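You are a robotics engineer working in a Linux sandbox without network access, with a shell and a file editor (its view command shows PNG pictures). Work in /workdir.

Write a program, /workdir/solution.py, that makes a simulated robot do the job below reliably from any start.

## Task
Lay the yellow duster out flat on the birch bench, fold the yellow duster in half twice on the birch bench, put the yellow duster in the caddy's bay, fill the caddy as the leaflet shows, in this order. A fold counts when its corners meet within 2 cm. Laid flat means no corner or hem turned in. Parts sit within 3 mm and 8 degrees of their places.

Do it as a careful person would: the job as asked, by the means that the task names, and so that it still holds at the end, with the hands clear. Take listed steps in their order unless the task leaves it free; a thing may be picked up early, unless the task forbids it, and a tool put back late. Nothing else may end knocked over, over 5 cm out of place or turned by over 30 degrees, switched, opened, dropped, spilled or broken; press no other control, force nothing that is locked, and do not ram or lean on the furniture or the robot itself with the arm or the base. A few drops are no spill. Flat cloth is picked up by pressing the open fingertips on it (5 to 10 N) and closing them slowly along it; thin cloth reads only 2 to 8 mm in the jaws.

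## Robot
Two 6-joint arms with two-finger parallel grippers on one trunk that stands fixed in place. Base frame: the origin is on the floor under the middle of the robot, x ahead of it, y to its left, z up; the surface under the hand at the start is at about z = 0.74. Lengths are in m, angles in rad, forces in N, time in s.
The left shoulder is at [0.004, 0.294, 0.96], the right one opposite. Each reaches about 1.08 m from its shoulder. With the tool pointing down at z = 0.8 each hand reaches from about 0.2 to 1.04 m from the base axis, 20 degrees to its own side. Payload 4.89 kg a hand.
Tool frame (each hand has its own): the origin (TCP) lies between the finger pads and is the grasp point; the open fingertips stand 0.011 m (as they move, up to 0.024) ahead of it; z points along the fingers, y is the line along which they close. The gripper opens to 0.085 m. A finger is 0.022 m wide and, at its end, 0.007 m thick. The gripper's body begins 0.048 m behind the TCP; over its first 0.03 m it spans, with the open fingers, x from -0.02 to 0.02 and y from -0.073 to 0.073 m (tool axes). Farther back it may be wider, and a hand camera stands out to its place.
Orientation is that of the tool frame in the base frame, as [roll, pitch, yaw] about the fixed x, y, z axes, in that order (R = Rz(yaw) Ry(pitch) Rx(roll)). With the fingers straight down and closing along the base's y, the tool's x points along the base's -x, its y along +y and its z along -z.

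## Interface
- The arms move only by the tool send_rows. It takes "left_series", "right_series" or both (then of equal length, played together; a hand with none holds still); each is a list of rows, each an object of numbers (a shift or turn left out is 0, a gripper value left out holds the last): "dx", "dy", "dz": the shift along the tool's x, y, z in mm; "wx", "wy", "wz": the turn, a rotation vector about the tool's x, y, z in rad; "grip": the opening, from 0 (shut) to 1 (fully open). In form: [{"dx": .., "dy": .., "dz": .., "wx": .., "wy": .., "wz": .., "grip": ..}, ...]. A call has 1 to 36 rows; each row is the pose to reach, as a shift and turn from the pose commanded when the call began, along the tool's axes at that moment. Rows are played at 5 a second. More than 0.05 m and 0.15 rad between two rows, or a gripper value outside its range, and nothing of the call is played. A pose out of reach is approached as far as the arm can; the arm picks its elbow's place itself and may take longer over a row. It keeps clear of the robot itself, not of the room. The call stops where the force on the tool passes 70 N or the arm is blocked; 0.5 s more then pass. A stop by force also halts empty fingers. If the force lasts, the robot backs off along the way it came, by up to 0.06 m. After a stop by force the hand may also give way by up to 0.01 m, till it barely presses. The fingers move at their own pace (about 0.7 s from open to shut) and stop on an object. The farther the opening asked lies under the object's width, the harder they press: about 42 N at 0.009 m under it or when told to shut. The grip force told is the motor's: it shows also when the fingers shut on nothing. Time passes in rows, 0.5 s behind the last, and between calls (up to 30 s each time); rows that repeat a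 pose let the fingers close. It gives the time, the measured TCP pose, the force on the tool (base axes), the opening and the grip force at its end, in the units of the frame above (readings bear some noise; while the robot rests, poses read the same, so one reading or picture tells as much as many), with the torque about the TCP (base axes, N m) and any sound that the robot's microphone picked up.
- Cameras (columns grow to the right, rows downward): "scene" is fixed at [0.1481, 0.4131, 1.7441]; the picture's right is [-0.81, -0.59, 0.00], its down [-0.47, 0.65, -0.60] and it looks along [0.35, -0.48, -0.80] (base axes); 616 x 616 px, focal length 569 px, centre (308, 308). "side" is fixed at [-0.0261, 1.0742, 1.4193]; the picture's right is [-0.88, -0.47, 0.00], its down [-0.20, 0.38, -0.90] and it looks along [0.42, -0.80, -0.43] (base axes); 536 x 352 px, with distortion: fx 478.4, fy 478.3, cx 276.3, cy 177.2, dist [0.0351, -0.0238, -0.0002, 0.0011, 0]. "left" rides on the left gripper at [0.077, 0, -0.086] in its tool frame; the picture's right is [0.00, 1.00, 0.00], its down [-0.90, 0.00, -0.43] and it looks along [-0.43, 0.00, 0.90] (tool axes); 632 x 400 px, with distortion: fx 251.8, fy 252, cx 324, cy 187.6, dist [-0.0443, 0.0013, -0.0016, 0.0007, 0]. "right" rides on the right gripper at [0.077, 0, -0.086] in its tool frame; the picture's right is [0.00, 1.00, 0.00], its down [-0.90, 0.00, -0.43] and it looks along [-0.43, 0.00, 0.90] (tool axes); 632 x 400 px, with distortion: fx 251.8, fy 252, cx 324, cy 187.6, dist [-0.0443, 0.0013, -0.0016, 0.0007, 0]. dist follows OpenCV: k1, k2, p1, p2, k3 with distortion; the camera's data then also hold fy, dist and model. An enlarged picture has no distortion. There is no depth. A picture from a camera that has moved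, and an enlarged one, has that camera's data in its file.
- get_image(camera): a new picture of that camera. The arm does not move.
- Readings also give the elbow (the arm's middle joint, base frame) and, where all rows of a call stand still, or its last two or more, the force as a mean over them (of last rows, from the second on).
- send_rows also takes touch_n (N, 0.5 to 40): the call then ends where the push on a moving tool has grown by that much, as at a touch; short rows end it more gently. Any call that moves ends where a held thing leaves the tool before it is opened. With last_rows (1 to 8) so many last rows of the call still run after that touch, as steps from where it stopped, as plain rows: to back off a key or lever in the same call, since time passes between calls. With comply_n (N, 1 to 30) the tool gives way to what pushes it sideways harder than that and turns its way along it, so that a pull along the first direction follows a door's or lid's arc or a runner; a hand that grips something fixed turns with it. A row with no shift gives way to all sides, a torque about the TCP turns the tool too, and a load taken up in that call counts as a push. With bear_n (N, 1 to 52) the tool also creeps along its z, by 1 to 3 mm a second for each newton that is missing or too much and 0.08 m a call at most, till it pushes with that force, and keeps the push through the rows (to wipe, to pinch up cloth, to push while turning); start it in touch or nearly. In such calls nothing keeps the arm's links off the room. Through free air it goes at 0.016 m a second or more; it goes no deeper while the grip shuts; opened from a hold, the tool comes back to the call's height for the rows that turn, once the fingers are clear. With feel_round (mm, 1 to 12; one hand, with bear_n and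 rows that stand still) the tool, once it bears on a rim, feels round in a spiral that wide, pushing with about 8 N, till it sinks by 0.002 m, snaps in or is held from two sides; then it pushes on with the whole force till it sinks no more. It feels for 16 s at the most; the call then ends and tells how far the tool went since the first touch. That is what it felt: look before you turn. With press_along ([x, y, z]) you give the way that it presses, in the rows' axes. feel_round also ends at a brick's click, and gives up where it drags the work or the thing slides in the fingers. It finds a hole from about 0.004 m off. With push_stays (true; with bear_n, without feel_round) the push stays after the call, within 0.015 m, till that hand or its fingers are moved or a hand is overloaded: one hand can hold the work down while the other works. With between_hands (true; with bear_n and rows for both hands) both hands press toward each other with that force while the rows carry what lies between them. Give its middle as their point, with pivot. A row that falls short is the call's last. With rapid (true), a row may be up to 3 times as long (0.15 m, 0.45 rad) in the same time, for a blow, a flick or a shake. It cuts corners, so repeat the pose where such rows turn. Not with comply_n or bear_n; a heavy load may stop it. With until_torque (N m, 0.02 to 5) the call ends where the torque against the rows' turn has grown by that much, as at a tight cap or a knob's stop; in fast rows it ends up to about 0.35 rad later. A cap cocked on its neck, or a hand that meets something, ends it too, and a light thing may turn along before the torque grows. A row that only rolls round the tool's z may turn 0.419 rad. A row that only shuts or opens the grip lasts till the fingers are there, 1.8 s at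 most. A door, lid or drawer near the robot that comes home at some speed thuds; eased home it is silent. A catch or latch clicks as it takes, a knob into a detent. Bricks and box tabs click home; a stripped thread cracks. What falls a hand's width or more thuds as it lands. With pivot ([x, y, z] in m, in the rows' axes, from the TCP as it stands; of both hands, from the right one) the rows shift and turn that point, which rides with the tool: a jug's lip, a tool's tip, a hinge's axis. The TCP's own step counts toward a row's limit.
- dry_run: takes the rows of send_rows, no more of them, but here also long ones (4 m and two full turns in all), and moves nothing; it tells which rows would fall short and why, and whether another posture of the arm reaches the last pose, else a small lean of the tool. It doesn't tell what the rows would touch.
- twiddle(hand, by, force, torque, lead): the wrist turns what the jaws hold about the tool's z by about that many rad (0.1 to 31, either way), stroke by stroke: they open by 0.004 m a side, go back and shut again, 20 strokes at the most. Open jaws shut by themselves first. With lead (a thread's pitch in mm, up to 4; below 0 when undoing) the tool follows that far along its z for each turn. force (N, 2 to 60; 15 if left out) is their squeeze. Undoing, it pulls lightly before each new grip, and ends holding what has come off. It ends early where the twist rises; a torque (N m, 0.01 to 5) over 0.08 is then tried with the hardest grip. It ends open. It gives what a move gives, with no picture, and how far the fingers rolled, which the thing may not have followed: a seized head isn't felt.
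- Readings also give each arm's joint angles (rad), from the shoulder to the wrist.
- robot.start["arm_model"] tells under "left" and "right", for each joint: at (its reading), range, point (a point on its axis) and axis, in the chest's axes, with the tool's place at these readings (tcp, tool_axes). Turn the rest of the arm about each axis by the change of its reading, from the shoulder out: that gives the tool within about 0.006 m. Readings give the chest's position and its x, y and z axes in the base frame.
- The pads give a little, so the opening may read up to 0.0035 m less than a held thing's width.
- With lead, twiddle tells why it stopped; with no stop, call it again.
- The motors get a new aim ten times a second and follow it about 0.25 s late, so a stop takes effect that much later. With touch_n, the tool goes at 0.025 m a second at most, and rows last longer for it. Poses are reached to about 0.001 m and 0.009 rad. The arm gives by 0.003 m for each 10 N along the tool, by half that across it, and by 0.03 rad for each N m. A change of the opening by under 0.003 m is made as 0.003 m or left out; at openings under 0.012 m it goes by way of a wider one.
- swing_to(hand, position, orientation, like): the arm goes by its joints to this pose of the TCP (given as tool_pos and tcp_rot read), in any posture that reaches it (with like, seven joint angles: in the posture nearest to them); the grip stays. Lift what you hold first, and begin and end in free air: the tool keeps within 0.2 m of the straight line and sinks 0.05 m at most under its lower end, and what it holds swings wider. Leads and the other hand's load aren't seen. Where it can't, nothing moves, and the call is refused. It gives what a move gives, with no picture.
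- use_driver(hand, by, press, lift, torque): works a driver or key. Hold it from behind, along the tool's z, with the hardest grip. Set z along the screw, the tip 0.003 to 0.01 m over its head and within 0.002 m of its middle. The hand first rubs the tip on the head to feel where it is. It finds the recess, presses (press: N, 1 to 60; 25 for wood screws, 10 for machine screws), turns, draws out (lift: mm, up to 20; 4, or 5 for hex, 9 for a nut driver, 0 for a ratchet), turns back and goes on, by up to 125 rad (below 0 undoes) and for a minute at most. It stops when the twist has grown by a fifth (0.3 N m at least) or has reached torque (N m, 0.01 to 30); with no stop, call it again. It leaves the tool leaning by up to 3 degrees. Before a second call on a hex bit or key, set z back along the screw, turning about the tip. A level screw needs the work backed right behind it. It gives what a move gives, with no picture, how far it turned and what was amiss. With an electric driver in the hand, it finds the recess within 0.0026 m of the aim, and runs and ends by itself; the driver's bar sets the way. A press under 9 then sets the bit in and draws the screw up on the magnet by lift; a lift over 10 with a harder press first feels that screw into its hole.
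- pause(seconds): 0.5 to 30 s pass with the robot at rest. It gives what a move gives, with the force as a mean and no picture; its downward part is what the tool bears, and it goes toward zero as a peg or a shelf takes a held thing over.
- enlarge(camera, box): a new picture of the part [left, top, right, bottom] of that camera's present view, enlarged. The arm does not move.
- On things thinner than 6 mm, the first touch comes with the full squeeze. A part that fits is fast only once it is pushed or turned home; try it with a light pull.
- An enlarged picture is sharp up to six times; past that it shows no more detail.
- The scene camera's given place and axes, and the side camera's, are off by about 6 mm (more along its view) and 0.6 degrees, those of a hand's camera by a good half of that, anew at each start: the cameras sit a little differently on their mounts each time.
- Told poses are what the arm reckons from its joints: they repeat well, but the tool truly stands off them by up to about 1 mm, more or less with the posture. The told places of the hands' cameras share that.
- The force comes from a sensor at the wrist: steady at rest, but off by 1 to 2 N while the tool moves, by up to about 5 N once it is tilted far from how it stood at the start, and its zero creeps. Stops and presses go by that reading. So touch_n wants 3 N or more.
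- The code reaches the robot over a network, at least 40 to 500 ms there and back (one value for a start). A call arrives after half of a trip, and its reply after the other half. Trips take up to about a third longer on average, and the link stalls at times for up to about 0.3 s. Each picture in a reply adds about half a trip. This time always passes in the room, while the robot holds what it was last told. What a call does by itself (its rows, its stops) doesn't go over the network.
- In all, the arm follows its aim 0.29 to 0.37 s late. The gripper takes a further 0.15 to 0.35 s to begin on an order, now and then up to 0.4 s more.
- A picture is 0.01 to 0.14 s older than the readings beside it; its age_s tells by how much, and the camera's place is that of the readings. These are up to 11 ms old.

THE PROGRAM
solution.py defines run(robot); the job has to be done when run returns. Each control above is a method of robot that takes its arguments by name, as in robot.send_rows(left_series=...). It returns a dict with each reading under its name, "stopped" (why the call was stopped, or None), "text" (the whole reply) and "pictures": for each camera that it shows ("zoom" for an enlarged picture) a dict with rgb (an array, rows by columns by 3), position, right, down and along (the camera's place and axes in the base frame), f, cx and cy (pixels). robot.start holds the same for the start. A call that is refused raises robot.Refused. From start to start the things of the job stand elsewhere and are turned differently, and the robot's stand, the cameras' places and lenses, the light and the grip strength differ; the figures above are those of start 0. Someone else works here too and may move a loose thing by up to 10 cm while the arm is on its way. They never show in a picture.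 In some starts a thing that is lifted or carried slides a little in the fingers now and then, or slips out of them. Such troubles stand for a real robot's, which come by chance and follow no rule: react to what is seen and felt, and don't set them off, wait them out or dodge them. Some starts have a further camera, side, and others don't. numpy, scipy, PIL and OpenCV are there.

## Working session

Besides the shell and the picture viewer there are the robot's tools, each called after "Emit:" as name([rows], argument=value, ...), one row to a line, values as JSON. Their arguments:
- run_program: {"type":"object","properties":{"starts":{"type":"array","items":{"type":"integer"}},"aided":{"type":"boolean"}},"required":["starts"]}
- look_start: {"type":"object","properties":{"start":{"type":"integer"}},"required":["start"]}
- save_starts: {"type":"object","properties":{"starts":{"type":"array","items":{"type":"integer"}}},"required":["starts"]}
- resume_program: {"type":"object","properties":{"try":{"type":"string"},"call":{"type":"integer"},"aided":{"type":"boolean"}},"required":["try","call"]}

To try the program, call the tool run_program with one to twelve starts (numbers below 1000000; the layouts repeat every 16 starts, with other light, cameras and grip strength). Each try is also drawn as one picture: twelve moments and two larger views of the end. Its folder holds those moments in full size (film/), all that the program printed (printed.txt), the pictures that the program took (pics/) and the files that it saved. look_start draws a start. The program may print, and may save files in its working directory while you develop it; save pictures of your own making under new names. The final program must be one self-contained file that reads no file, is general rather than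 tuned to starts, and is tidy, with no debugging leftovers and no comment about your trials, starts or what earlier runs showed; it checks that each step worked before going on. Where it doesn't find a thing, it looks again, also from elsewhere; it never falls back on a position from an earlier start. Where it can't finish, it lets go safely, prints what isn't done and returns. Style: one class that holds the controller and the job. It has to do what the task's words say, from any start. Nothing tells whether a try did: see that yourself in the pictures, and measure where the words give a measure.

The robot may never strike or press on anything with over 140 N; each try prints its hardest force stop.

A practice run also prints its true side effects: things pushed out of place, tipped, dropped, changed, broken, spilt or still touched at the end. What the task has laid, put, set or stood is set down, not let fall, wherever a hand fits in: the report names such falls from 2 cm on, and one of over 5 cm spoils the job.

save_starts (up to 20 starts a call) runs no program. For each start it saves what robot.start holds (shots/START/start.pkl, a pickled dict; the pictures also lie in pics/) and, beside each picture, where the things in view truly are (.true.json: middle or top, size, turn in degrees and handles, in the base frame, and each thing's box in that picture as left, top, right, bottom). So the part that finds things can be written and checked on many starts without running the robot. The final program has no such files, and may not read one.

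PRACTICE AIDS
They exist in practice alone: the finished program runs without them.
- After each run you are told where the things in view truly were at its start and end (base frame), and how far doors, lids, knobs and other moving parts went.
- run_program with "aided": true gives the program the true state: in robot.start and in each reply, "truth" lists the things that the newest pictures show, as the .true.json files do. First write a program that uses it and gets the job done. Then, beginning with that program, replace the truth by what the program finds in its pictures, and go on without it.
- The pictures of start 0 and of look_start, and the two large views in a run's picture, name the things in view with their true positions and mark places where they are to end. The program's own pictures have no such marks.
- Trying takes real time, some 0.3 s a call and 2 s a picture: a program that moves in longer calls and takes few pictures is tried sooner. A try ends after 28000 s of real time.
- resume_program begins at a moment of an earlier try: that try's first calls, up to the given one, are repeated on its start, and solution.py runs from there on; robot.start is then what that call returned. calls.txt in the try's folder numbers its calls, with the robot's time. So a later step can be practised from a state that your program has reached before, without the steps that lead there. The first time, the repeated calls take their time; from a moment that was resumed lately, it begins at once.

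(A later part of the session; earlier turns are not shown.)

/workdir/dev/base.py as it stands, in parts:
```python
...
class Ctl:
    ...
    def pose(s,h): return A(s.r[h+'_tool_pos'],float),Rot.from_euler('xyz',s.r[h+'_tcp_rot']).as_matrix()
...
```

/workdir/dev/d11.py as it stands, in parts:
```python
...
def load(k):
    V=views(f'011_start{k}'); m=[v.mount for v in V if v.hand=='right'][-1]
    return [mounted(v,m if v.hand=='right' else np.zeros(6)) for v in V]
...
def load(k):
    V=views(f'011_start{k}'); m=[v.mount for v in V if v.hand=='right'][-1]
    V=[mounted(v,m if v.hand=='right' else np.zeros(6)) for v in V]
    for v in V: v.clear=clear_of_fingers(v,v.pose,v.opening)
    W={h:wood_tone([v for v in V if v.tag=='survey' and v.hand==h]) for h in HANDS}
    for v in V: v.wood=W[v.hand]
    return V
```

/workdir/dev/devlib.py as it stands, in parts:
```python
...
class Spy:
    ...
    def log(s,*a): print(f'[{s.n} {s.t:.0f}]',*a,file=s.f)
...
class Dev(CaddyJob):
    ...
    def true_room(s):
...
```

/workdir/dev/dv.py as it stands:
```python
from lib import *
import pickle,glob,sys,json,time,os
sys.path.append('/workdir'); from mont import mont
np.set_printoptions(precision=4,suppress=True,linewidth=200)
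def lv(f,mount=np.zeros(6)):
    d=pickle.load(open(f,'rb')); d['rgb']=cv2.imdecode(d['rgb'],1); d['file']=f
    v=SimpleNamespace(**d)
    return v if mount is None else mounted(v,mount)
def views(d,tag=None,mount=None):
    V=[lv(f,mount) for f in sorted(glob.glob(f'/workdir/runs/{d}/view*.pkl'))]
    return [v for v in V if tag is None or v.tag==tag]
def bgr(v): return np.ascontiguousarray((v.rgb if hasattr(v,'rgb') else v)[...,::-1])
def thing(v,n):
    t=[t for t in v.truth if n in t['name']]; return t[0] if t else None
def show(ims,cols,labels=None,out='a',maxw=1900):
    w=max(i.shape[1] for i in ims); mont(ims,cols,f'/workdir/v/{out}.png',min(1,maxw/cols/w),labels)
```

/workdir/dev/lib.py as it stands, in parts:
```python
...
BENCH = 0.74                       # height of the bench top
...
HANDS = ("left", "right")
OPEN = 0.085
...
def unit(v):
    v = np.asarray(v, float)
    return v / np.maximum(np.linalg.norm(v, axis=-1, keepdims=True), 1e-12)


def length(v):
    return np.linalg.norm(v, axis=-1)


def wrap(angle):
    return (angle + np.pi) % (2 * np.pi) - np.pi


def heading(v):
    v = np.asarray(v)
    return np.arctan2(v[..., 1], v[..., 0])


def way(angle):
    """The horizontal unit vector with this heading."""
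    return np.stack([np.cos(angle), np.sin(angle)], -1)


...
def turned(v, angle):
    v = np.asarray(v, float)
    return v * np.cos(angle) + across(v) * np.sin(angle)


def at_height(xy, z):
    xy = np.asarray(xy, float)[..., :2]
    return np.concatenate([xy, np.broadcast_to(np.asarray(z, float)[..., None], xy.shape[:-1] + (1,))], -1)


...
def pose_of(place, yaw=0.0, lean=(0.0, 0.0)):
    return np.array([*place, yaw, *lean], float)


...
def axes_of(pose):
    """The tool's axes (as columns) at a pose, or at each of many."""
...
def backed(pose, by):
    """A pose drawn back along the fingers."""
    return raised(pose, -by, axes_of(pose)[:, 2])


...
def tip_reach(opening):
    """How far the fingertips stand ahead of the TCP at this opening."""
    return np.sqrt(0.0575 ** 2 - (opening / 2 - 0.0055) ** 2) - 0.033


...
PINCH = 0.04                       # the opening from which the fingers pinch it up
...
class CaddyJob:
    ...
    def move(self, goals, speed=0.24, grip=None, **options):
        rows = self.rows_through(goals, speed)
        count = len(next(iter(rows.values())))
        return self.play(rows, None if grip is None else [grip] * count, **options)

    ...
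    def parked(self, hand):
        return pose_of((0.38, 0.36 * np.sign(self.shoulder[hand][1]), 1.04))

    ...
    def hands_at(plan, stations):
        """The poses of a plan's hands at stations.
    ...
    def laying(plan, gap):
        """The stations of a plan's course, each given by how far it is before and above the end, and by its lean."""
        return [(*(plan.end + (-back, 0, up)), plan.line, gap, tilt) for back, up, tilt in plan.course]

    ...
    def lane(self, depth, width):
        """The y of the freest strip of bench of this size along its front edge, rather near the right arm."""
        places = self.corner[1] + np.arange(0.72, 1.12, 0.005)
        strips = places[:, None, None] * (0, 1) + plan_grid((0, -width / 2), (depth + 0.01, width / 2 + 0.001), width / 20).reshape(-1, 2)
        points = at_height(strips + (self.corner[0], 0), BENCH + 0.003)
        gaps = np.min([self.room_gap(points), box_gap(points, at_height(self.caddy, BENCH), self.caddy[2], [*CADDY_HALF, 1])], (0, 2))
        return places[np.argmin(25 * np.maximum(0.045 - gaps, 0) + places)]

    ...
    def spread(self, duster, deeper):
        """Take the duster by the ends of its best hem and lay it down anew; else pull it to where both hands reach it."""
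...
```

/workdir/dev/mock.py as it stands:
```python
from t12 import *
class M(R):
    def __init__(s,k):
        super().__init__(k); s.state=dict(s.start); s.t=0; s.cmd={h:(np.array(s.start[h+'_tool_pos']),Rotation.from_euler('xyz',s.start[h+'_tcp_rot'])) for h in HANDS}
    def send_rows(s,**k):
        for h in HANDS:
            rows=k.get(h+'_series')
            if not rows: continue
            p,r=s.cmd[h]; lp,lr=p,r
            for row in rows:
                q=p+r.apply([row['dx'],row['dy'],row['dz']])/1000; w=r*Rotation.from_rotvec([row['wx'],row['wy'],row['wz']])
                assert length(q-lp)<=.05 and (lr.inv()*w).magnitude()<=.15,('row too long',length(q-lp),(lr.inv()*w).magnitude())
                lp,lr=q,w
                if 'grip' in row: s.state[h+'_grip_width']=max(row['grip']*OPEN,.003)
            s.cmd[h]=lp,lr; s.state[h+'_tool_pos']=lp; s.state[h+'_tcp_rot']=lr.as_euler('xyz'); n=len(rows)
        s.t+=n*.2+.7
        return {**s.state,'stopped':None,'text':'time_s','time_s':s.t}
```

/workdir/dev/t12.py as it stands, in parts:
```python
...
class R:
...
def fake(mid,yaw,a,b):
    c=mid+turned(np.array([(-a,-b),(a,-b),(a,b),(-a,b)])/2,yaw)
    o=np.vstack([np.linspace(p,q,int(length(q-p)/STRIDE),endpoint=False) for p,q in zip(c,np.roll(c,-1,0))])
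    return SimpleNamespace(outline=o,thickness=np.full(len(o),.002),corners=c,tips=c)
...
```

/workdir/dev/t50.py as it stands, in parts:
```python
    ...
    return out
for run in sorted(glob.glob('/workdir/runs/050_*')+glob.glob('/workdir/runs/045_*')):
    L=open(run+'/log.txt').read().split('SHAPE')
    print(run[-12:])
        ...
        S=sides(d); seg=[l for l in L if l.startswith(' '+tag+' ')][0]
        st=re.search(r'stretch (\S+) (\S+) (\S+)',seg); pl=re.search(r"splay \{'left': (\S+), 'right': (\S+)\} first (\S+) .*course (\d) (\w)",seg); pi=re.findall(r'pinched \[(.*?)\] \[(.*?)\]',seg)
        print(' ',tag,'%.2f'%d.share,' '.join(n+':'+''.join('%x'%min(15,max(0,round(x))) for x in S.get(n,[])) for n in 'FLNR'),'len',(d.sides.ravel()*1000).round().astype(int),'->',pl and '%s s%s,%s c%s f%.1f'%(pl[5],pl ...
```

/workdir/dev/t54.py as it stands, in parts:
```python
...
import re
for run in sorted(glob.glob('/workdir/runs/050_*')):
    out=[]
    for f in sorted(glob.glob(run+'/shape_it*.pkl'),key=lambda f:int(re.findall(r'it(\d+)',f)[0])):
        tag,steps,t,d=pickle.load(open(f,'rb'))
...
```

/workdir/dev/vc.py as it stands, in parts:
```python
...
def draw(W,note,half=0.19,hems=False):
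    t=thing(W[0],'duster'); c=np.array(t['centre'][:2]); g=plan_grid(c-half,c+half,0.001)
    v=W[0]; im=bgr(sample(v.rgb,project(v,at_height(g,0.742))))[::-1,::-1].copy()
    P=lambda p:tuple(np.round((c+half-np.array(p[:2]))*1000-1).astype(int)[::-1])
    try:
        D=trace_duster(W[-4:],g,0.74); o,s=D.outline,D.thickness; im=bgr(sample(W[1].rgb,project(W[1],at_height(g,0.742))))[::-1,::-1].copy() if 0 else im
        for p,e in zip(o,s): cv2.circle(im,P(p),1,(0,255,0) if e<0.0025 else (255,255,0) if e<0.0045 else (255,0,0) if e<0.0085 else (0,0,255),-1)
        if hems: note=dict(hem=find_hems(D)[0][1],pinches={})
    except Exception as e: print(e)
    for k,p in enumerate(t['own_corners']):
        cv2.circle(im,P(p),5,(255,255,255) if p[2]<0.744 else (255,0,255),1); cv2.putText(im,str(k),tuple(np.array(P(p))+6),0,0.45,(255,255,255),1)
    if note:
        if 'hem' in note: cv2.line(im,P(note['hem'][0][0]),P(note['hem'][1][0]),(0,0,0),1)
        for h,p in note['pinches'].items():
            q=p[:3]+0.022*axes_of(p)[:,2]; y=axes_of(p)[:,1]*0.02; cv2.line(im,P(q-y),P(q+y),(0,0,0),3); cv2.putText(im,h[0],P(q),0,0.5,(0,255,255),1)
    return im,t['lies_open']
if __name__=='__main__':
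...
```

```bash
cd /workdir/dev; cat > t56.py <<'EOF'
from dv import *
import re
def sides(d):
    o=d.outline; c=d.corners; idx=length(o[:,None]-c).argmin(0); out={}
    for k in range(4):
        a,b=idx[k],idx[(k+1)%4]; n=(b-a)%len(o); I=(a+np.arange(n))%len(o)
        h=heading(c[(k+1)%4]-c[k]); name='RFLN'[int(np.round(h/(np.pi/2)))%4]
        if len(I)>12: out[name]=[np.median(t)*1000 for t in np.array_split(d.thickness[I][3:-3],4)]
    return out
H=lambda v:''.join('%x'%min(15,max(0,round(x))) for x in v)
rows=[]
for run in sorted(glob.glob('/workdir/runs/050_*')+glob.glob('/workdir/runs/045_*')+glob.glob('/workdir/runs/053_*')):
    L=open(run+'/log.txt').read().split('SHAPE')
    S=[pickle.load(open(f,'rb')) for f in sorted(glob.glob(run+'/shape_it*.pkl'),key=lambda f:int(re.findall(r'it(\d+)',f)[0]))]
    notes={}
    for f in glob.glob(run+'/note*.pkl'): notes[pickle.load(open(f.replace('note','view'),'rb'))['tag']]=pickle.load(open(f,'rb'))
    for (tag,steps,t,d),(tag2,_,t2,d2) in zip(S,S[1:]):
        if tag not in notes or not t or not t2 or t['lies_open']<.72: continue
        seg=[l for l in L if l.startswith(' '+tag+' ')][0]
        st=re.search(r'stretch (\S+) (\S+) (\S+)',seg); pl=re.search(r"splay \{'left': (\S+), 'right': (\S+)\} first (\S+) .*course (\d) (\w)",seg)
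        if not st or not pl or pl[5]!='E': continue
        first=float(pl[3]); kind='RFLN'[int(np.round(first/(np.pi/2)))%4]; A,B=sides(d),sides(d2); order='RFLN'; k=order.index(kind)
        before={'left':order[(k+1)%4],'right':order[(k-1)%4]}; txt=''
        for h,after in (('left','L'),('right','R')):
            p=notes[tag]['pinches'][h]; q=backed(p,-tip_reach(PINCH))[:2]; C=np.array(t['own_corners'])[:,:2]; c=C[length(C-q).argmin()]
            off=turned(q-c,-first)*1000; off[0]*=-1 if h=='left' else 1
            tw=wrap(2*(p[3]-first-np.pi/2))/2*(1 if h=='left' else -1); ln=p[4:]@way(first+np.pi/2)
            txt+=' | %s %s %s>%s at %3.0f,%3.0f tw%4.1f ln%4.1f'%(h[0],before[h],H(A.get(before[h],[])),H(B.get(after,[])),*off,tw,ln)
        print(run[-3:],tag,kind,'%.2f>%.2f'%(t['lies_open'],t2['lies_open']),'held',H(A.get(kind,[])),'c'+pl[4],'g%.0f>%.0f'%(1000*float(st[1]),1000*float(st[3])),'s%s,%s'%(pl[1][:3],pl[2][:3]),txt)
EOF
timeout 200 python3 t56.py | sort -k3,3 -s
```

```text
144 it8 F 0.88>0.89 held 2212 c1 g171>181 s0,0.2  | l L 3232>2244 at  33, 13 tw 0.0 ln 0.0 | r R 56f3>6ef3 at  31, 12 tw 0.0 ln 0.0
146 it4 F 0.78>0.83 held 4325 c0 g126>156 s0,0.7  | l L 6cdf>3567 at  -2, 12 tw-0.0 ln 0.0 | r R 8642>5231 at  31, 13 tw-0.0 ln 0.0
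137 it2 L 0.95>0.96 held 1001 c0 g168>185 s0,0  | l N 1112>1112 at  31, 12 tw-0.0 ln 0.0 | r F 2002>2113 at  32,  1 tw 0.1 ln-0.6
138 it2 L 0.93>0.87 held 2112 c0 g172>195 s0,0.5  | l N 2122>2110 at  29, 17 tw-0.0 ln 0.2 | r F 4113>738f at  31,  5 tw-0.0 ln-0.6
138 it5 L 0.88>0.96 held 3211 c0 g169>199 s0,0.5  | l N 2219>2212 at  32, 30 tw 0.0 ln 0.2 | r F 5133>200c at  30, 17 tw-0.0 ln-0.4
138 it6 L 0.96>0.88 held 2212 c0 g172>195 s0,0.5  | l N 3112>6e67 at  23, 10 tw 0.0 ln 0.0 | r F 3111>111b at  32,  4 tw 0.0 ln-0.6
140 it2 L 0.82>0.81 held 2112 c0 g131>144 s0,0.2  | l N 2335>1224 at  30, 14 tw-0.0 ln 0.0 | r F b9b6>6659 at  -9,  3 tw 0.0 ln-0.7
140 it3 L 0.81>0.97 held 1224 c0 g173>186 s0,0  | l N 2123>2112 at  26, 10 tw-0.1 ln 0.0 | r F d112>3116 at  33,  3 tw 0.1 ln-0.6
141 it1 L 0.81>0.85 held 3111 c1 g163>186 s0,0.5  | l N 7222>2111 at  31, 15 tw-0.1 ln 0.0 | r F 31d1>539d at  29, 15 tw 0.3 ln-0.7
141 it2 L 0.85>0.69 held 2111 c0 g77>74 s0,0.7  | l N 0002>1114 at  33, 18 tw 0.0 ln 0.4 | r F 9116>ffff at -110,  6 tw 0.0 ln-0.7
142 it4 L 0.87>0.85 held c343 c0 g157>180 s0,0  | l N 3211>2f93 at  32,  8 tw 0.2 ln 0.0 | r F 1111>215a at  22,-15 tw 0.4 ln-0.2
142 it6 L 0.87>0.87 held 4122 c0 g164>184 s0,0  | l N 2311>3fb4 at  33, 12 tw 0.0 ln 0.0 | r F 1113>2244 at  31,  8 tw 0.0 ln-0.4
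143 it3 L 0.95>0.87 held 2112 c0 g170>182 s0,0  | l N 4222>5f73 at  31, 13 tw 0.0 ln 0.0 | r F 2121>3127 at  33,  9 tw-0.1 ln-0.7
145 it1 L 0.92>0.88 held 3112 c0 g163>184 s0,0  | l N 1112>2122 at  34, 12 tw-0.0 ln 0.0 | r F 0002>45ff at  31,  8 tw 0.0 ln-0.6
145 it2 L 0.88>0.97 held 2122 c0 g170>198 s0,0  | l N 3112>1114 at  33,  7 tw 0.0 ln 0.0 | r F 1113>1011 at  30,  3 tw 0.1 ln-0.6
147 it6 L 0.78>0.72 held 1223 c0 g101>112 s0,0.5  | l N 5315>4213 at  32, 11 tw 0.0 ln 0.0 | r F b66b>f9cf at  28,-14 tw 0.1 ln-0.6
147 it7 L 0.72>0.92 held 4213 c0 g164>183 s0,0  | l N 4332>2215 at  32, 10 tw 0.1 ln 0.0 | r F f523>633f at  31,  8 tw-0.1 ln-0.4
147 it8 L 0.92>0.94 held 2215 c0 g155>170 s0,0  | l N 2135>2135 at  26,  1 tw-0.0 ln 0.0 | r F 4312>7526 at  31,  6 tw 0.0 ln-0.4
124 it2 R 0.76>0.82 held 2122 c0 g120>190 s0,0.5  | l F cdff>3113 at -17, -4 tw 0.2 ln 0.0 | r N 3223>98bf at  15,  5 tw 0.6 ln 0.4
124 it3 R 0.82>0.79 held 98bf c0 g162>180 s0,0.2  | l F 2232>a222 at  19, 12 tw-0.5 ln-0.4 | r N 4113>41e5 at  26,-28 tw-0.1 ln 0.0
124 it4 R 0.79>0.72 held 41e5 c0 g113>129 s0,0.2  | l F 5adb>debe at -15,  8 tw-0.3 ln 0.0 | r N 2013>3132 at  35, 15 tw 0.2 ln 0.4
124 it5 R 0.72>0.97 held 3132 c0 g161>180 s0,0.2  | l F 4212>9222 at  26, 19 tw-0.3 ln 0.0 | r N f222>4123 at  33, 15 tw 0.1 ln 0.2
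125 it2 R 0.82>0.92 held 3113 c0 g136>157 s0,0.5  | l F 7112>a223 at  55, -0 tw 0.0 ln 0.0 | r N 411b>3211 at  30, 20 tw-0.1 ln 0.6
126 it3 R 0.81>0.79 held 4111 c0 g103>128 s0,0.7  | l F 79a8>fc94 at  19, -8 tw-0.0 ln 0.0 | r N 2201>3222 at  30, 17 tw 0.0 ln 0.4
126 it4 R 0.79>0.98 held 3222 c0 g166>184 s0,0.2  | l F 6111>1015 at  34, 11 tw 0.0 ln 0.0 | r N 4213>3212 at  29, 16 tw 0.1 ln 0.2
127 it2 R 0.74>0.82 held 1122 c0 g121>191 s0,0.7  | l F adbf>ffec at  -7,  3 tw 0.1 ln 0.0 | r N 4311>2013 at  30, 19 tw-0.0 ln 0.6
127 it3 R 0.82>0.94 held 2013 c0 g166>176 s0,0.2  | l F 2112>6324 at  25, 23 tw-0.3 ln 0.0 | r N 4122>3212 at  32, 22 tw 0.0 ln 0.4
128 it3 R 0.83>0.88 held 1124 c1 g166>176 s0,0.5  | l F 4398>3d76 at  30, 14 tw-0.1 ln 0.0 | r N 2111>2122 at  33, 19 tw-0.0 ln 0.4
128 it4 R 0.88>0.98 held 2122 c1 g171>183 s0,0.2  | l F 4222>2101 at  29, 10 tw 0.1 ln 0.0 | r N 3356>3244 at  36, 16 tw 0.1 ln 0.4
129 it2 R 0.83>0.84 held 2113 c0 g144>211 s0,0.5  | l F 9b99>faba at  31, -5 tw-0.1 ln 0.0 | r N 5114>3122 at  31, 19 tw-0.0 ln 0.4
129 it3 R 0.84>0.94 held 3122 c0 g169>196 s0,0.2  | l F 3123>f212 at  29, 10 tw 0.0 ln 0.0 | r N 3114>4214 at  33, 17 tw 0.1 ln 0.4
129 it4 R 0.94>0.97 held 4214 c0 g160>188 s0,0.5  | l F 3111>2112 at  29, 14 tw-0.2 ln 0.0 | r N 2012>3112 at  33, 17 tw 0.1 ln 0.2
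130 it2 R 0.85>0.81 held 3131 c1 g112>129 s0.2,0.5  | l F b447>ffb2 at   9,-34 tw 0.0 ln 0.0 | r N 5120>7011 at  32, 20 tw-0.0 ln 0.4
130 it3 R 0.81>0.98 held 7011 c1 g162>184 s0,0.2  | l F 2213>5323 at  33,  7 tw 0.1 ln 0.0 | r N 3222>2223 at  31, 19 tw 0.1 ln 0.4
131 it3 R 0.91>0.91 held 59a9 c0 g161>182 s0,0.2  | l F 2113>d112 at  28, 14 tw-0.4 ln-0.4 | r N 9431>5221 at  32,  1 tw-0.1 ln 0.0
131 it4 R 0.91>0.92 held 5221 c0 g158>179 s0,0.2  | l F 7a76>4ffb at  30,  4 tw 0.1 ln 0.0 | r N 3141>3232 at  36, 14 tw 0.1 ln 0.4
131 it5 R 0.92>0.89 held 3232 c0 g166>172 s0,0.2  | l F 5322>6434 at  33,  9 tw 0.1 ln 0.0 | r N 2112>212c at  31, 19 tw-0.0 ln 0.4
131 it6 R 0.89>0.91 held 212c c0 g168>199 s0,0.5  | l F 4135>3134 at  25, 14 tw-0.2 ln 0.0 | r N 7867>5ad7 at  35, 13 tw 0.1 ln 0.2
131 it7 R 0.91>0.97 held 5ad7 c0 g173>198 s0,0.2  | l F 22e9>3223 at  30, 13 tw-0.1 ln 0.0 | r N 5544>3343 at  29, 21 tw-0.0 ln 0.4
132 it2 R 0.81>0.84 held 1112 c0 g131>158 s0,0.5  | l F 339b>6da8 at  -9,  9 tw 0.0 ln 0.0 | r N 5421>4311 at  31, 16 tw-0.0 ln 0.6
132 it3 R 0.84>0.97 held 4311 c0 g164>186 s0,0.2  | l F 2113>1123 at  33, 10 tw 0.1 ln 0.0 | r N 2119>103b at  31,  8 tw-0.0 ln 0.4
133 it3 R 0.80>0.73 held 3122 c0 g115>141 s0,0.5  | l F 668c>763b at  -1,-20 tw 0.0 ln 0.0 | r N 3167>46f5 at  31, 13 tw 0.0 ln 0.6
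133 it4 R 0.73>0.90 held 46f5 c0 g168>194 s0,0.2  | l F 2113>3113 at  29, 13 tw-0.3 ln-0.4 | r N 4119>4114 at  30,-16 tw-0.0 ln 0.0
133 it5 R 0.90>0.84 held 4114 c0 g135>156 s0,0.5  | l F 6fe5>ffc8 at   6,  0 tw 0.1 ln 0.0 | r N 3113>3113 at  32, 16 tw-0.0 ln 0.4
133 it6 R 0.84>0.89 held 3113 c0 g171>198 s0,0.2  | l F 3113>5103 at  31,  9 tw 0.0 ln 0.0 | r N 8123>c9e9 at  29, 15 tw 0.0 ln 0.4
133 it7 R 0.89>0.85 held c9e9 c0 g175>197 s0,0.2  | l F 2011>2112 at  27,-16 tw 0.0 ln 0.0 | r N 1114>cad6 at  29, 18 tw-0.0 ln 0.4
134 it1 R 0.94>0.89 held 2223 c0 g167>185 s0,0.7  | l F 4114>5113 at  29, 12 tw 0.0 ln 0.0 | r N 2242>7cf2 at  33, 17 tw 0.1 ln 0.4
134 it2 R 0.89>0.90 held 7cf2 c0 g164>178 s0,0.2  | l F 1113>1113 at  19, 25 tw-0.7 ln-0.4 | r N 7112>4112 at  32, 13 tw-0.0 ln 0.0
134 it3 R 0.90>0.93 held 4112 c0 g174>196 s0,0.7  | l F 6fba>2124 at  31, 14 tw-0.0 ln 0.0 | r N 5214>7673 at  34, 16 tw 0.1 ln 0.4
134 it5 R 0.94>0.91 held 7673 c0 g168>201 s0,0.7  | l F 1111>d101 at  29, 17 tw-0.1 ln 0.0 | r N 3122>4122 at  30,  7 tw-0.1 ln 0.4
134 it6 R 0.91>0.84 held 4122 c0 g163>174 s0,0.2  | l F 99ba>579c at  32,  4 tw-0.0 ln 0.0 | r N 2224>6cd3 at  29, 17 tw 0.0 ln 0.4
134 it7 R 0.84>0.88 held 6cd3 c0 g172>198 s0,0.5  | l F 3113>2113 at  26, 12 tw-0.2 ln-0.4 | r N 7113>312f at  31,-12 tw-0.0 ln 0.0
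135 it1 R 0.81>0.90 held 4445 c0 g136>153 s0,0.5  | l F 3112>5112 at  25, 16 tw 0.0 ln 0.0 | r N 2133>5ab8 at  32, 15 tw 0.0 ln 0.4
135 it2 R 0.90>0.85 held 5ab8 c0 g155>185 s0,0.2  | l F 4314>7113 at  29, 18 tw-0.1 ln 0.0 | r N 3111>7bf2 at  34,  7 tw-0.1 ln 0.4
135 it3 R 0.85>0.79 held 7bf2 c0 g152>179 s0,0.5  | l F 443b>35a8 at  18, 10 tw 0.1 ln 0.0 | r N 3001>c645 at  30, -4 tw-0.1 ln 0.4
135 it4 R 0.79>0.81 held c645 c0 g148>169 s0,0.2  | l F 7dd3>7dd2 at   5,-20 tw 0.1 ln 0.0 | r N 3211>2112 at  25,-14 tw 0.1 ln 0.4
135 it5 R 0.81>0.75 held 2112 c0 g133>145 s0,0.5  | l F 9566>ffdc at   5,  9 tw 0.0 ln 0.0 | r N 7336>3783 at  31, 16 tw 0.0 ln 0.4
135 it6 R 0.75>0.87 held 3783 c0 g167>184 s0,0.2  | l F 2223>2222 at  28, 14 tw-0.3 ln-0.4 | r N 6342>dcd3 at  33, -1 tw-0.0 ln 0.0
136 it2 R 0.83>0.83 held 0112 c0 g130>159 s0,0.2  | l F 5548>4523 at -12, 10 tw 0.0 ln 0.0 | r N 2001>1012 at  31, 19 tw-0.1 ln 0.4
136 it3 R 0.83>0.97 held 1012 c0 g167>183 s0,0  | l F 2224>3312 at  31,  9 tw 0.2 ln 0.0 | r N 0000>3012 at  33, 16 tw 0.0 ln 0.4
138 it7 R 0.88>0.74 held 111b c1 g116>129 s0,0.2  | l F 7412>dcb9 at  59,-28 tw 0.0 ln 0.0 | r N 2112>3122 at  33, 18 tw 0.1 ln 0.4
139 it7 R 0.76>0.79 held 3348 c0 g105>126 s0,0.5  | l F c649>b733 at  20,-34 tw 0.0 ln 0.0 | r N 8244>7245 at  30, -7 tw 0.0 ln 0.6
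139 it8 R 0.79>0.48 held 7245 c0 g85>99 s0,0.7  | l F 433f>ff5d at   5,  3 tw 0.0 ln 0.0 | r N 4335>9dff at  78,  8 tw 0.0 ln 0.6
141 it7 R 0.94>0.90 held 1122 c0 g167>176 s0,0.2  | l F 3121>3121 at  33,  9 tw 0.1 ln 0.0 | r N 2212>abec at  31, 20 tw-0.1 ln 0.4
142 it2 R 0.75>0.75 held 56cc c0 g137>159 s0,0  | l F 7854>8629 at  27, 16 tw-0.1 ln 0.0 | r N 2122>1011 at  28, -8 tw-0.0 ln 0.4
142 it3 R 0.75>0.87 held 1011 c0 g129>214 s0,0.2  | l F b894>c343 at  -2,  7 tw-0.0 ln 0.0 | r N 3012>c7a9 at  33, 15 tw 0.1 ln 0.4
142 it5 R 0.85>0.87 held 215a c0 g134>168 s0,0  | l F b124>4122 at  15, 17 tw-0.2 ln 0.0 | r N 3341>467b at  31, 19 tw-0.0 ln 0.4
142 it7 R 0.87>0.89 held 2244 c0 g157>196 s0,0  | l F 4222>2112 at  28, 13 tw-0.0 ln 0.0 | r N 4224>48e3 at  32, 18 tw-0.0 ln 0.4
143 it1 R 0.89>0.93 held 2111 c0 g172>184 s0,0  | l F 3111>3122 at  28, 13 tw-0.0 ln 0.0 | r N 2223>7a8c at  32, 14 tw 0.0 ln 0.4
143 it4 R 0.87>0.88 held 3127 c0 g130>141 s0,0.2  | l F f212>ff62 at  37,-23 tw 0.0 ln 0.0 | r N 6554>35c2 at  33, 15 tw 0.1 ln 0.4
143 it5 R 0.88>0.97 held 35c2 c0 g173>195 s0,0  | l F 4122>3122 at  22, 23 tw-0.4 ln 0.0 | r N 3122>3221 at  34, 15 tw 0.1 ln 0.4
144 it5 R 0.81>0.96 held 4292 c1 g164>174 s0,0.2  | l F 4234>7243 at  31, 15 tw-0.1 ln 0.0 | r N 6422>4322 at  27, 16 tw-0.0 ln 0.4
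144 it7 R 0.96>0.88 held 4211 c1 g168>184 s0,0.2  | l F 4222>3232 at  32,  8 tw 0.1 ln 0.0 | r N 2112>56f3 at  27, 19 tw-0.1 ln 0.4
146 it3 R 0.84>0.78 held 3333 c0 g126>145 s0,0.2  | l F ccaa>6cdf at  -3, 13 tw 0.0 ln 0.0 | r N 4323>8642 at  29, 27 tw-0.1 ln 0.4
146 it5 R 0.83>0.96 held 5231 c0 g168>175 s0,0.5  | l F 5322>2425 at  32, 14 tw-0.0 ln 0.0 | r N 3212>1222 at  31, 22 tw 0.1 ln 0.4
147 it3 R 0.73>0.63 held fbff c0 g159>178 s0,0  | l F 4114>f115 at  23,-11 tw 0.4 ln 0.0 | r N 002f>854a at   2,-28 tw-0.0 ln 0.4
```

```bash
cd /workdir/dev; grep -n -i -E "drag|untuck|unroll|tuck|curl|shake|rapid" e*.py base.py src_bak*/60_cloth.py | cut -c1-190 | head -40; ls -d src_bak*; python3 -c "import mujoco" 2>&1; which gcc g++ cc clang; python3 -c "import numba"
```

```text
e11.py:41:            outward=np.array([way(plan.drag),side*way(plan.line)]); shifts[hand]=(PINCH/2*np.abs(outward@axes_of(j.aim[hand])[:2,1])+0.004)@outward
e12.py:12:            far,w,*P=map(float,lay.split()); PINCH=w; c=C()[:,:2]; drag=0 if far else np.pi
e12.py:16:            mid=np.array([.485,.3]); L=0.275-.015; end=at_height(mid+(L-0.1375)*way(drag),BENCH+.006)
e12.py:17:            plan=j.plan_carry(holds,[(end,drag,.5*np.pi,0),(end,drag,1.5*np.pi,0)],L+.012,L+.03,slack=.015); hands=HANDS
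e12.py:22:                outward=np.array([way(plan.drag),side*way(plan.line)]); shifts[hand]=(PINCH/2*np.abs(outward@axes_of(j.aim[hand])[:2,1])+0.004)@outward
e16.py:15:        drag=V.get('drag',0)/1000*at_height(out,0); F=V.get('F',7); n=V.get('n',9)
e16.py:18:        j.stroke({h:drag for h in HANDS},(PINCH,0),F,6,n)
e16.py:22:        j.stroke({h:-drag for h in HANDS},(0,SPREAD),6); j.lead({h:raised(j.aim[h],0.04) for h in HANDS},0.1)
src_bak1/60_cloth.py:11:                                         -side * plan.splays[hand] * way(line) - tilt * way(plan.drag), 0)
src_bak1/60_cloth.py:17:        return [(*np.maximum(plan.end[:2] - back * way(plan.drag), self.corner + 0.03), plan.end[2] + up, plan.line, gap, tilt * plan.tilt)
src_bak1/60_cloth.py:33:        An end is the place between the hands, the heading of the drag, that from the first hold to the second, and a cost.
src_bak1/60_cloth.py:40:            for end, drag, line, cost in ends:
src_bak1/60_cloth.py:52:                                          end=end, drag=drag, cost=cost + total[i, j])
src_bak1/60_cloth.py:55:        """Ways for the left hand to take cloth by a hold to one of the ends: its place, the drag, the cloth's turn and a cost."""
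src_bak1/60_cloth.py:56:        for (place, pose, cost), (end, drag, turn, more) in itertools.product(zip(*self.pinch_choices("left", holds)), ends):
src_bak1/60_cloth.py:58:                yield SimpleNamespace(pinches={"left": pose}, middle=place, first=0, line=wrap(turn), gap=0, end=end, drag=drag,
src_bak1/60_cloth.py:140:        self.log('plan', 'cost', plan.cost, 'splay', plan.splays, 'first', plan.first, 'line', plan.line, 'drag', plan.drag, plan.end)
src_bak1/60_cloth.py:153:        self.duster, self.spine = plan.end[:2] - 0.4 * plan.run * way(plan.drag), plan.drag
src_bak1/60_cloth.py:208:        """Places to which the hands may draw a duster that hangs down so far, with the drag's heading and a cost."""
src_bak1/60_cloth.py:212:        for drag, short in itertools.product((yaw, yaw + np.pi), (0, 0.03, 0.06)):
src_bak1/60_cloth.py:213:            end = middle + (run / 2 - 0.015 - short) * way(drag)
src_bak1/60_cloth.py:214:            overhang = self.corner[0] + 0.02 - (end - run * way(drag))[0]
src_bak1/60_cloth.py:215:            ends.append((at_height(end, BENCH + 0.006), drag, 15 * short + 20 * max(overhang, 0)))
src_bak1/60_cloth.py:223:                                   [(end, drag, drag + np.pi / 2, cost) for end, drag, cost in self.lay_ends(hang + 0.02)],
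src_bak1/60_cloth.py:233:                                   [(end, drag, drag + np.pi - inward[point], cost) for end, drag, cost in ends], 0.35, 0.35)
src_bak1/60_cloth.py:255:            ends += [(at_height(middle + (DUSTER / 4 - 0.012) * way(drag), BENCH + 0.012), drag, line + turn, cost + 0.8 * abs(line - best))
src_bak1/60_cloth.py:256:                     for drag in (line - np.pi / 2, line + np.pi / 2) for turn in (0, np.pi)]
src_bak1/60_cloth.py:270:        drags = self.caddy[2] + np.arange(4) * np.pi / 2
src_bak1/60_cloth.py:273:            ends = [(at_height(bay + (depth / 2 - 0.018) * way(drag), BAY_FLOOR + 0.009), drag, drag - heading(outward), 0) for drag in drags]
src_bak1/60_cloth.py:277:            ends = [(at_height(bay + (depth / 2 - 0.025) * way(drag), BAY_FLOOR + 0.014), drag, drag - heading(outward), 0) for drag in drags]
src_bak1/60_cloth.py:281:            ends = [(at_height(bay + (depth / 2 - 0.025) * way(drag), BAY_FLOOR + 0.014), drag, drag + np.pi / 2, 0) for drag in drags]
src_bak2/60_cloth.py:11:                                         -side * plan.splays[hand] * way(line) - tilt * way(plan.drag), 0)
src_bak2/60_cloth.py:18:        return [(*(plan.end[:2] - back * way(plan.drag)), plan.end[2] + up, plan.line, gap, tilt) for back, up, tilt in plan.course]
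src_bak2/60_cloth.py:33:        An end is the place between the hands, the heading of the drag, that from the first hold to the second, a course and
src_bak2/60_cloth.py:41:            for end, drag, line, course, cost in ends:
src_bak2/60_cloth.py:57:                                          end=end, drag=drag, course=course, cost=cost + total[i, j])
src_bak2/60_cloth.py:61:        for (place, pose, cost), (end, drag, turn, course, more) in itertools.product(zip(*self.pinch_choices("left", holds)), ends):
src_bak2/60_cloth.py:64:                                      end=end, drag=drag, course=course, cost=cost + more + 0.2 * abs(wrap(turn)) + 0.1 * abs(pose[3]))
src_bak2/60_cloth.py:160:        self.log('plan', 'cost', plan.cost, 'splay', plan.splays, 'first', plan.first, 'line', plan.line, 'drag', plan.drag, plan.end, len(plan.course))
src_bak2/60_cloth.py:176:        self.duster, self.spine = plan.end[:2] - 0.4 * min(plan.course[0][0], DUSTER) * way(plan.drag), plan.drag
src_bak1
src_bak2
src_bak3
src_bak4
src_bak5
src_bak6
src_bak7which: no gcc in (/usr/local/sbin:/usr/local/bin:/usr/sbin:/usr/bin:/sbin:/bin)
which: no g++ in (/usr/local/sbin:/usr/local/bin:/usr/sbin:/usr/bin:/sbin:/bin)
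which: no cc in (/usr/local/sbin:/usr/local/bin:/usr/sbin:/usr/bin:/sbin:/bin)
which: no clang in (/usr/local/sbin:/usr/local/bin:/usr/sbin:/usr/bin:/sbin:/bin)
Traceback (most recent call last):
  File "<string>", line 1, in <module>
    import numba
ModuleNotFoundError: No module named 'numba'
```

```bash
cd /workdir/runs; ls 053_start142/film | tr '\n' ' '; python3 -c "
from PIL import Image; import glob
print([Image.open(f).size for f in sorted(glob.glob('053_start142/film/*.png'))[:3]])"; sed -n '117,124p;186,194p' 053_start142/calls.txt | cut -c1-200; for d in 031 033 036 040 044 046 049 051 052; do ls -d ${d}_*; stat -c %y ${d}_*/film.png; done
```

```text
00_0s.png 01_49s.png 02_94s.png 03_136s.png 04_200s.png 05_291s.png 06_459s.png 07_640s.png 08_838s.png 09_981s.png 10_1154s.png 11_1283s.png [(640, 400), (640, 400), (640, 400)]
117 311.1 s dry_run
118 317.0 s send_rows
119 319.1 s send_rows
120 324.9 s send_rows
121 327.1 s send_rows
122 332.4 s send_rows
123 337.6 s send_rows
124 338.9 s send_rows
186 518.0 s dry_run
187 524.5 s send_rows
188 526.6 s send_rows
189 531.4 s send_rows
190 533.7 s send_rows
191 538.9 s send_rows
192 541.4 s send_rows
193 542.9 s send_rows
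194 549.8 s send_rows
031_start15
1970-01-01 00:00:00.000000000 +0000
033_start15
1970-01-01 00:00:00.000000000 +0000
036_start15
1970-01-01 00:00:00.000000000 +0000
040_start15
1970-01-01 00:00:00.000000000 +0000
044_start15
1970-01-01 00:00:00.000000000 +0000
046_start119
1970-01-01 00:00:00.000000000 +0000
049_start15
1970-01-01 00:00:00.000000000 +0000
051_start130
1970-01-01 00:00:00.000000000 +0000
052_start130
1970-01-01 00:00:00.000000000 +0000
```

```bash
python3 -c "import mujoco; print(mujoco.__version__)"; nproc; free -g | head -2
```

```text
3.10.0
2
               total        used        free      shared  buff/cache   available
Mem:               3           0           2           0           0           3
```

```bash
cd /workdir/dev; cat t12.py | head -40; cat > cs.py <<'EOF'
"my own little cloth model"
import mujoco, numpy as np, time, cv2
class Cloth:
    def __init__(s,corner,n=23,c=0.017,mu=0.6,dt=0.002,extra=''):
        s.n=n; s.corner=corner; rho=.2; E=c**3*rho*9.81*12/1e-9; h=.275/(n-1); s.h=h
        pins=''.join(f'<body name="p{k}" mocap="true" pos="0 0 2"/>' for k in range(0))
        fingers=''.join(f'<body name="f{k}" mocap="true" pos="0 {k} 2"><geom type="box" size=".011 .0035 .018" friction="{mu}" solref=".005 1"/></body>' for k in range(4))
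        xml=f'''<mujoco><option timestep="{dt}" solver="CG" iterations="40" tolerance="1e-6" integrator="implicitfast" jacobian="sparse" viscosity="0.002"/><size memory="200M"/>
        <worldbody><geom type="box" size=".405 .655 .03" pos="{corner[0]+.405} {corner[1]+.655} .71" friction="{mu}" solref=".005 1"/>{fingers}{extra}
        <flexcomp name="c" type="grid" count="{n} {n} 1" spacing="{h} {h} {h}" pos="0 0 1" radius=".0008" mass="{rho*.275**2}" dim="2">
        <edge equality="true" solref=".004 1" solimp=".99 .999 .001"/><elasticity young="{E}" poisson="0" thickness="1e-3" elastic2d="bend" damping="0.0005"/>
        <contact selfcollide="auto" internal="false" friction="{mu}" solref=".005 1"/></flexcomp></worldbody></mujoco>'''
        s.m=mujoco.MjModel.from_xml_string(xml); s.d=mujoco.MjData(s.m); mujoco.mj_forward(s.m,s.d); s.x0=s.d.flexvert_xpos.copy(); s.dt=dt
        s.mass=s.m.body_mass.copy(); s.pinned={}
    @property
    def x(s): return s.x0+s.d.qpos.reshape(-1,3)
    def put(s,x): s.d.qpos[:]=(x-s.x0).ravel(); s.d.qvel[:]=0; mujoco.mj_forward(s.m,s.d)
    def flat(s,mid,yaw):
        u=s.x0[:,:2]; R=np.array([[np.cos(yaw),-np.sin(yaw)],[np.sin(yaw),np.cos(yaw)]]); s.put(np.c_[u@R.T+mid,np.full(len(u),.7408)])
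    def step(s,k=1):
        for _ in range(k): mujoco.mj_step(s.m,s.d)
if __name__=='__main__':
    for n in (19,23):
      for over in (.025,.034):
        C=Cloth((.33,-.635),n); C.flat((.33+.1375-over,0),0); t=time.time(); C.step(500); x=C.x
        print(n,over,time.time()-t,C.d.ncon,(x[np.argmin(C.x0[:,0]+abs(C.x0[:,1]))]-(.33,0,.74))*1000,C.d.solver_niter[0])
EOF
timeout 200 python3 -u cs.py
```

```text
from dv import *
import os
exec(open('devlib.py').read())
class R:
    Refused=Exception
    def dry_run(s,**k): return dict(text='')
    def __init__(s,k):
        s.start=pickle.load(open(f'/workdir/shots/{k%16}/start.pkl','rb')); T={}
        for f in glob.glob(f'/workdir/shots/{k%16}/pics/*.true.json'):
            J=json.load(open(f)); J=J if isinstance(J,list) else [v for v in J.values() if isinstance(v,list)][0]
            for t in J: T[t['name']]=t
        s.start['truth']=list(T.values())
def fake(mid,yaw,a,b):
    c=mid+turned(np.array([(-a,-b),(a,-b),(a,b),(-a,b)])/2,yaw)
    o=np.vstack([np.linspace(p,q,int(length(q-p)/STRIDE),endpoint=False) for p,q in zip(c,np.roll(c,-1,0))])
    return SimpleNamespace(outline=o,thickness=np.full(len(o),.002),corners=c,tips=c)
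if __name__=='__main__':
  for k in map(int,sys.argv[1:]):
    j=Dev(R(k)); j.log=lambda *a:0
    try: j.true_room()
    except Exception as e: print(k,'no truth',e); continue
    j.variant='E'; j.aim={h:j.parked(h) for h in HANDS}; out=[]; got=[]
    def carry(p,*a): got.append(p); j.spine=p.drag; out.append('k%d c%.1f e%.2f s%s'%(p.courses.index(p.course),p.cost,p.end[0]-j.corner[0],list(p.splays.values())))
    j.carry=carry
    mid,yaw=np.array([j.corner[0]+.16,j.lane(.3,.295)]),0
    def T(f,*a):
        t=time.time()
        try: f(*a)
        except RuntimeError as e: out.append('FAIL')
        out[-1]+=' t%.0f'%(time.time()-t)
    F=fake(mid,yaw,.275,.275); n=len(F.outline)//4
    import lib
    for side in (0,):
        lib.find_hems=lambda d:[(1,side*n,(side+1)*n)]; j.one_hand_plans=lambda *a:[]
        T(j.spread,F,0)
    T(j.fold,F,0,0); p=got[-1]
    T(j.fold,fake(p.end[:2]-.058*way(p.drag),p.drag,.14,.28),0,1); p=got[-1]
    T(j.stow,fake(p.end[:2]-.048*way(p.drag),p.drag,.118,.14),0); out[-1]+=' drag %.1f tilt %.2f'%(got[-1].drag,got[-1].course[-1][2])
    print(k,j.corner,'lane',(mid-j.corner).round(2),'|',' | '.join(out))
19 0.025 1.0788724422454834 50 [ -4.34326606   0.45360858 -28.58011124] 40
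19 0.034 2.781256675720215 0 [-4.67500065e+02 -3.73081659e-05 -1.13232229e+03] 14
23 0.025 6.191157102584839 0 [-4.67499872e+02 -2.15529902e-04 -8.36323065e+02] 20
23 0.034 6.038578748703003 0 [-4.67500102e+02 -2.46900779e-05 -7.44402926e+02] 17WARNING: Nan, Inf or huge value in QACC at DOF 472. The simulation is unstable. Time = 0.1440.

WARNING: Nan, Inf or huge value in QACC at DOF 603. The simulation is unstable. Time = 0.1120.

WARNING: Nan, Inf or huge value in QACC at DOF 295. The simulation is unstable. Time = 0.1740.
```

```bash
cd /workdir/dev; rm -f MUJOCO_LOG.TXT; python3 - <<'EOF'
import re
s=open('cs.py').read()
s=s.replace('''<geom type="box" size=".405 .655 .03" pos="{corner[0]+.405} {corner[1]+.655} .71" friction="{mu}" solref=".005 1"/>''','{tiles}')
s=s.replace("        xml=f'''","        tiles=''.join(f'<geom type=\"box\" size=\".04 .04 .03\" pos=\"{corner[0]+.04+.08*i} {corner[1]+1.31-.04-.08*j} .71\" friction=\"{mu}\" solref=\".008 1\"/>' for i in range(6) for j in range(11))\n        xml=f'''")
s=s.replace(' damping="0.0005"','').replace('solref=".004 1" solimp=".99 .999 .001"','solref=".005 1" solimp=".95 .99 .001"').replace(' viscosity="0.002"','')
s=s.replace("s.mass=s.m.body_mass.copy()","s.m.dof_damping[:]=s.m.body_mass[-1]*3; s.mass=s.m.body_mass.copy()").replace('(.33+.1375-over,0)','(.33+.1375-over,0.3)')
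open('cs.py','w').write(s)
EOF
timeout 200 python3 -u cs.py
```

```text
19 0.025 1.1304354667663574 50 [ -6.57663442 301.33247393 -28.17215956] 40
19 0.034 1.1223223209381104 50 [ -1.9966469  299.86162075 -44.18867887] 40
23 0.025 1.753321647644043 50 [ -6.18694071 297.91470128 -39.49631769] 40
23 0.034 1.6318399906158447 50 [ -5.62957414 296.89706171 -50.76526131] 40
```

```bash
cd /workdir/dev; python3 - <<'EOF'
s=open('cs.py').read()
s=s.replace("f'<geom type=\"box\" size=\".04","f'<body mocap=\"true\"><geom type=\"box\" size=\".04").replace("solref=\".008 1\"/>'","solref=\".008 1\"/></body>'")
open('cs.py','w').write(s)
EOF
timeout 200 python3 -u cs.py
```

```text
19 0.025 2.581178665161133 709 [-17.46275275 300.16647519 -17.00886858] 40
19 0.034 2.5013880729675293 709 [-14.10250275 300.01320695 -28.83112013] 40
23 0.025 3.4938735961914062 734 [-14.06440523 300.01929094 -20.02971023] 40
23 0.034 3.375872850418091 729 [-10.87687904 300.5597828  -33.66278164] 40
```

```bash
cd /workdir/dev; cat > cs2.py <<'EOF'
from mock import *
from cs import Cloth, mujoco
import lib
class Rec(Dev):
    "plays the planner's rows on my cloth model"
    cloth=None; rate=0.1; frames=None
    def note(s,**k): pass
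    def fingers(s,pose,opening):
        A=axes_of(pose); return [(pose[:3]+A@(0,side*(opening/2+.0035+.001),tip_reach(opening)),A) for side in(-1,1)]
    def snap(s,tag=''): s.frames.append((tag,s.cloth.x.copy(),{h:p[0].copy() for h,p in s.at.items()}))
    def pin(s,hand,rows=1):
        C=s.cloth; x=C.x; P=[]
        for k,(p,A) in enumerate(s.fingers(*s.at[hand])):
            loc=(x-at_height(p,BENCH))@axes_of(pose_of(p,s.at[hand][0][3])); cand=np.flatnonzero(np.abs(loc[:,0])<.0135)
            near=cand[np.abs(loc[cand,1])<np.abs(loc[cand,1]).min()+.004]
            for v in near: P.append((v,k,(x[v]-p)@A))
        s.pins[hand]=P; s.heavy(hand,1.)
    def heavy(s,hand,a):
        m=s.cloth.m
        for v,_,_ in s.pins[hand]: m.dof_armature[3*v:3*v+3]=a; m.dof_M0[3*v:3*v+3]=a+m.body_mass[-1]
    def unpin(s,hand): s.heavy(hand,0); s.pins[hand]=[]
    def advance(s,goal,T):
        C=s.cloth; n=round(T/C.dt); first=dict(s.at); tgt={}
        for h,(p,o) in goal.items():
            F=s.fingers(p,o); share=np.clip(o/PINCH,0,1)
            for v,k,loc in s.pins[h]: q=F[k][0]+F[k][1]@(loc*(1,share,1)-(0,(2*k-1)*.002*(1-share),0)); q[2]=max(q[2],BENCH+.0008) if q[0]>s.corner[0] else q[2]; tgt[v]=q
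            s.at[h]=(p,o)
        if not tgt: return
        V=np.array(list(tgt)); a=C.x[V]; b=np.array(list(tgt.values())); Q=C.d.qpos.reshape(-1,3); W=C.d.qvel.reshape(-1,3)
        for i in range(n):
            Q[V]=a+(b-a)*i/n-C.x0[V]; W[V]=(b-a)/T; mujoco.mj_step(C.m,C.d)
    def play(s,rows,grips=None,**o):
        n=len(next(iter(rows.values())))
        if s.cloth is not None:
            for i in range(n):
                g={h:(np.array(r[i]),s.at[h][1] if grips is None else grips[i]) for h,r in rows.items()}
                if 'bear_n' in o and i==0:
                    s.at.update(g)
                    for h in rows:
                        if not s.pins[h]: s.pin(h)
                if any(length(g[h][0]-s.at[h][0])>1e-6 or g[h][1]!=s.at[h][1] for h in g): s.advance(g,s.rate*(.4 if 'bear_n' in o else 1))
                if any(s.pins.values()) and 'bear_n' not in o and i%3==2: s.snap()
            for h in rows:
                if s.pins[h] and s.at[h][1]>.01: s.unpin(h)
        return super().play(rows,grips,**o)
    def stretch(s,plan):
        (a,b)=[[v for v,k,l in s.pins[h]] for h in HANDS]; plan.gap=length(s.cloth.x0[a][:,None]-s.cloth.x0[b]).min()+.004
        s.move(s.hands_at(plan,s.laying(plan,plan.gap)[:1]),.05); s.snap('taut')
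def setup(k,cls=Rec,n=19,c=.023,mu=.6):
    j=cls(M(k)); j.log=lambda *a:0; j.true_room(); j.move({h:j.parked(h) for h in HANDS}); j.cloth=Cloth(j.corner,n,c,mu); j.frames=[]
    j.at={h:(j.aim[h],OPEN) for h in HANDS}; j.pins={h:[] for h in HANDS}; return j
def render(j,x,at,view,size=260):
    n=j.cloth.n; X=x.reshape(n,n,3); o=at_height(j.corner+(.13,j.lane(.3,.295)-j.corner[1]),BENCH)
    az,el=view; f=np.array([np.cos(az)*np.cos(el),np.sin(az)*np.cos(el),-np.sin(el)]); r=np.array([np.sin(az),-np.cos(az),0]); u=np.cross(r,f)
    P=lambda p:np.int32(np.stack([(p-o)@r,-(p-o)@u+.07*np.cos(el)],-1)*size/.5*16+size*8)
    im=np.full((size,size,3),90,np.uint8); cv2.polylines(im,[P(at_height(j.corner+np.array([(0,.3),(0,1.31),(.8,1.31)]),BENCH))],0,(200,200,200),1,cv2.LINE_AA,4)
    Q=np.stack([X[:-1,:-1],X[1:,:-1],X[1:,1:],X[:-1,1:]],2).reshape(-1,4,3); N=unit(np.cross(Q[:,2]-Q[:,0],Q[:,3]-Q[:,1]))
    for k in np.argsort(-Q.mean(1)@f):
        sh=.45+.55*abs(N[k]@unit(-f+.6*r+.3*u)); cv2.fillConvexPoly(im,P(Q[k]),tuple(sh*np.array((40,220,255) if N[k]@f<0 else (255,140,90))),cv2.LINE_AA,4)
    cv2.polylines(im,[P(np.vstack([X[0],X[:,-1],X[-1,::-1],X[::-1,0]]))],1,(0,0,200),1,cv2.LINE_AA,4)
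    return im
def lay(j,side,yaw=0.,dx=.16):
    mid=np.array([j.corner[0]+dx,j.lane(.3,.295)]); j.cloth.flat(mid,yaw); F=fake(mid,yaw,.275,.275); F.share=1; n=len(F.outline)//4
    globals_=Dev.__mro__[1].spread.__globals__; globals_['find_hems']=lambda d:[(1,side*n,(side+1)*n)]
    j.spread(F,0); j.cloth.step(150); j.snap('end')
def tucks(j):
    n=j.cloth.n; X=j.cloth.x.reshape(n,n,3); N=np.cross(X[1:,1:]-X[:-1,:-1],X[:-1,1:]-X[1:,:-1])[...,2]; return (N<0).mean()
if __name__=='__main__':
    j=setup(int(sys.argv[1])); t=time.time(); lay(j,int(sys.argv[2])); print(time.time()-t,len(j.frames),tucks(j))
    F=j.frames; pick=np.unique(np.linspace(0,len(F)-1,14).round().astype(int))
    ims=[np.vstack([render(j,*F[k][1:],v) for v in((0,1.57),(0,.3))]) for k in pick]; show(ims,7,[F[k][0]+str(k) for k in pick])
EOF
timeout 400 python3 -u cs2.py 14 0
```

```text
11.409153938293457 20 0.0
```

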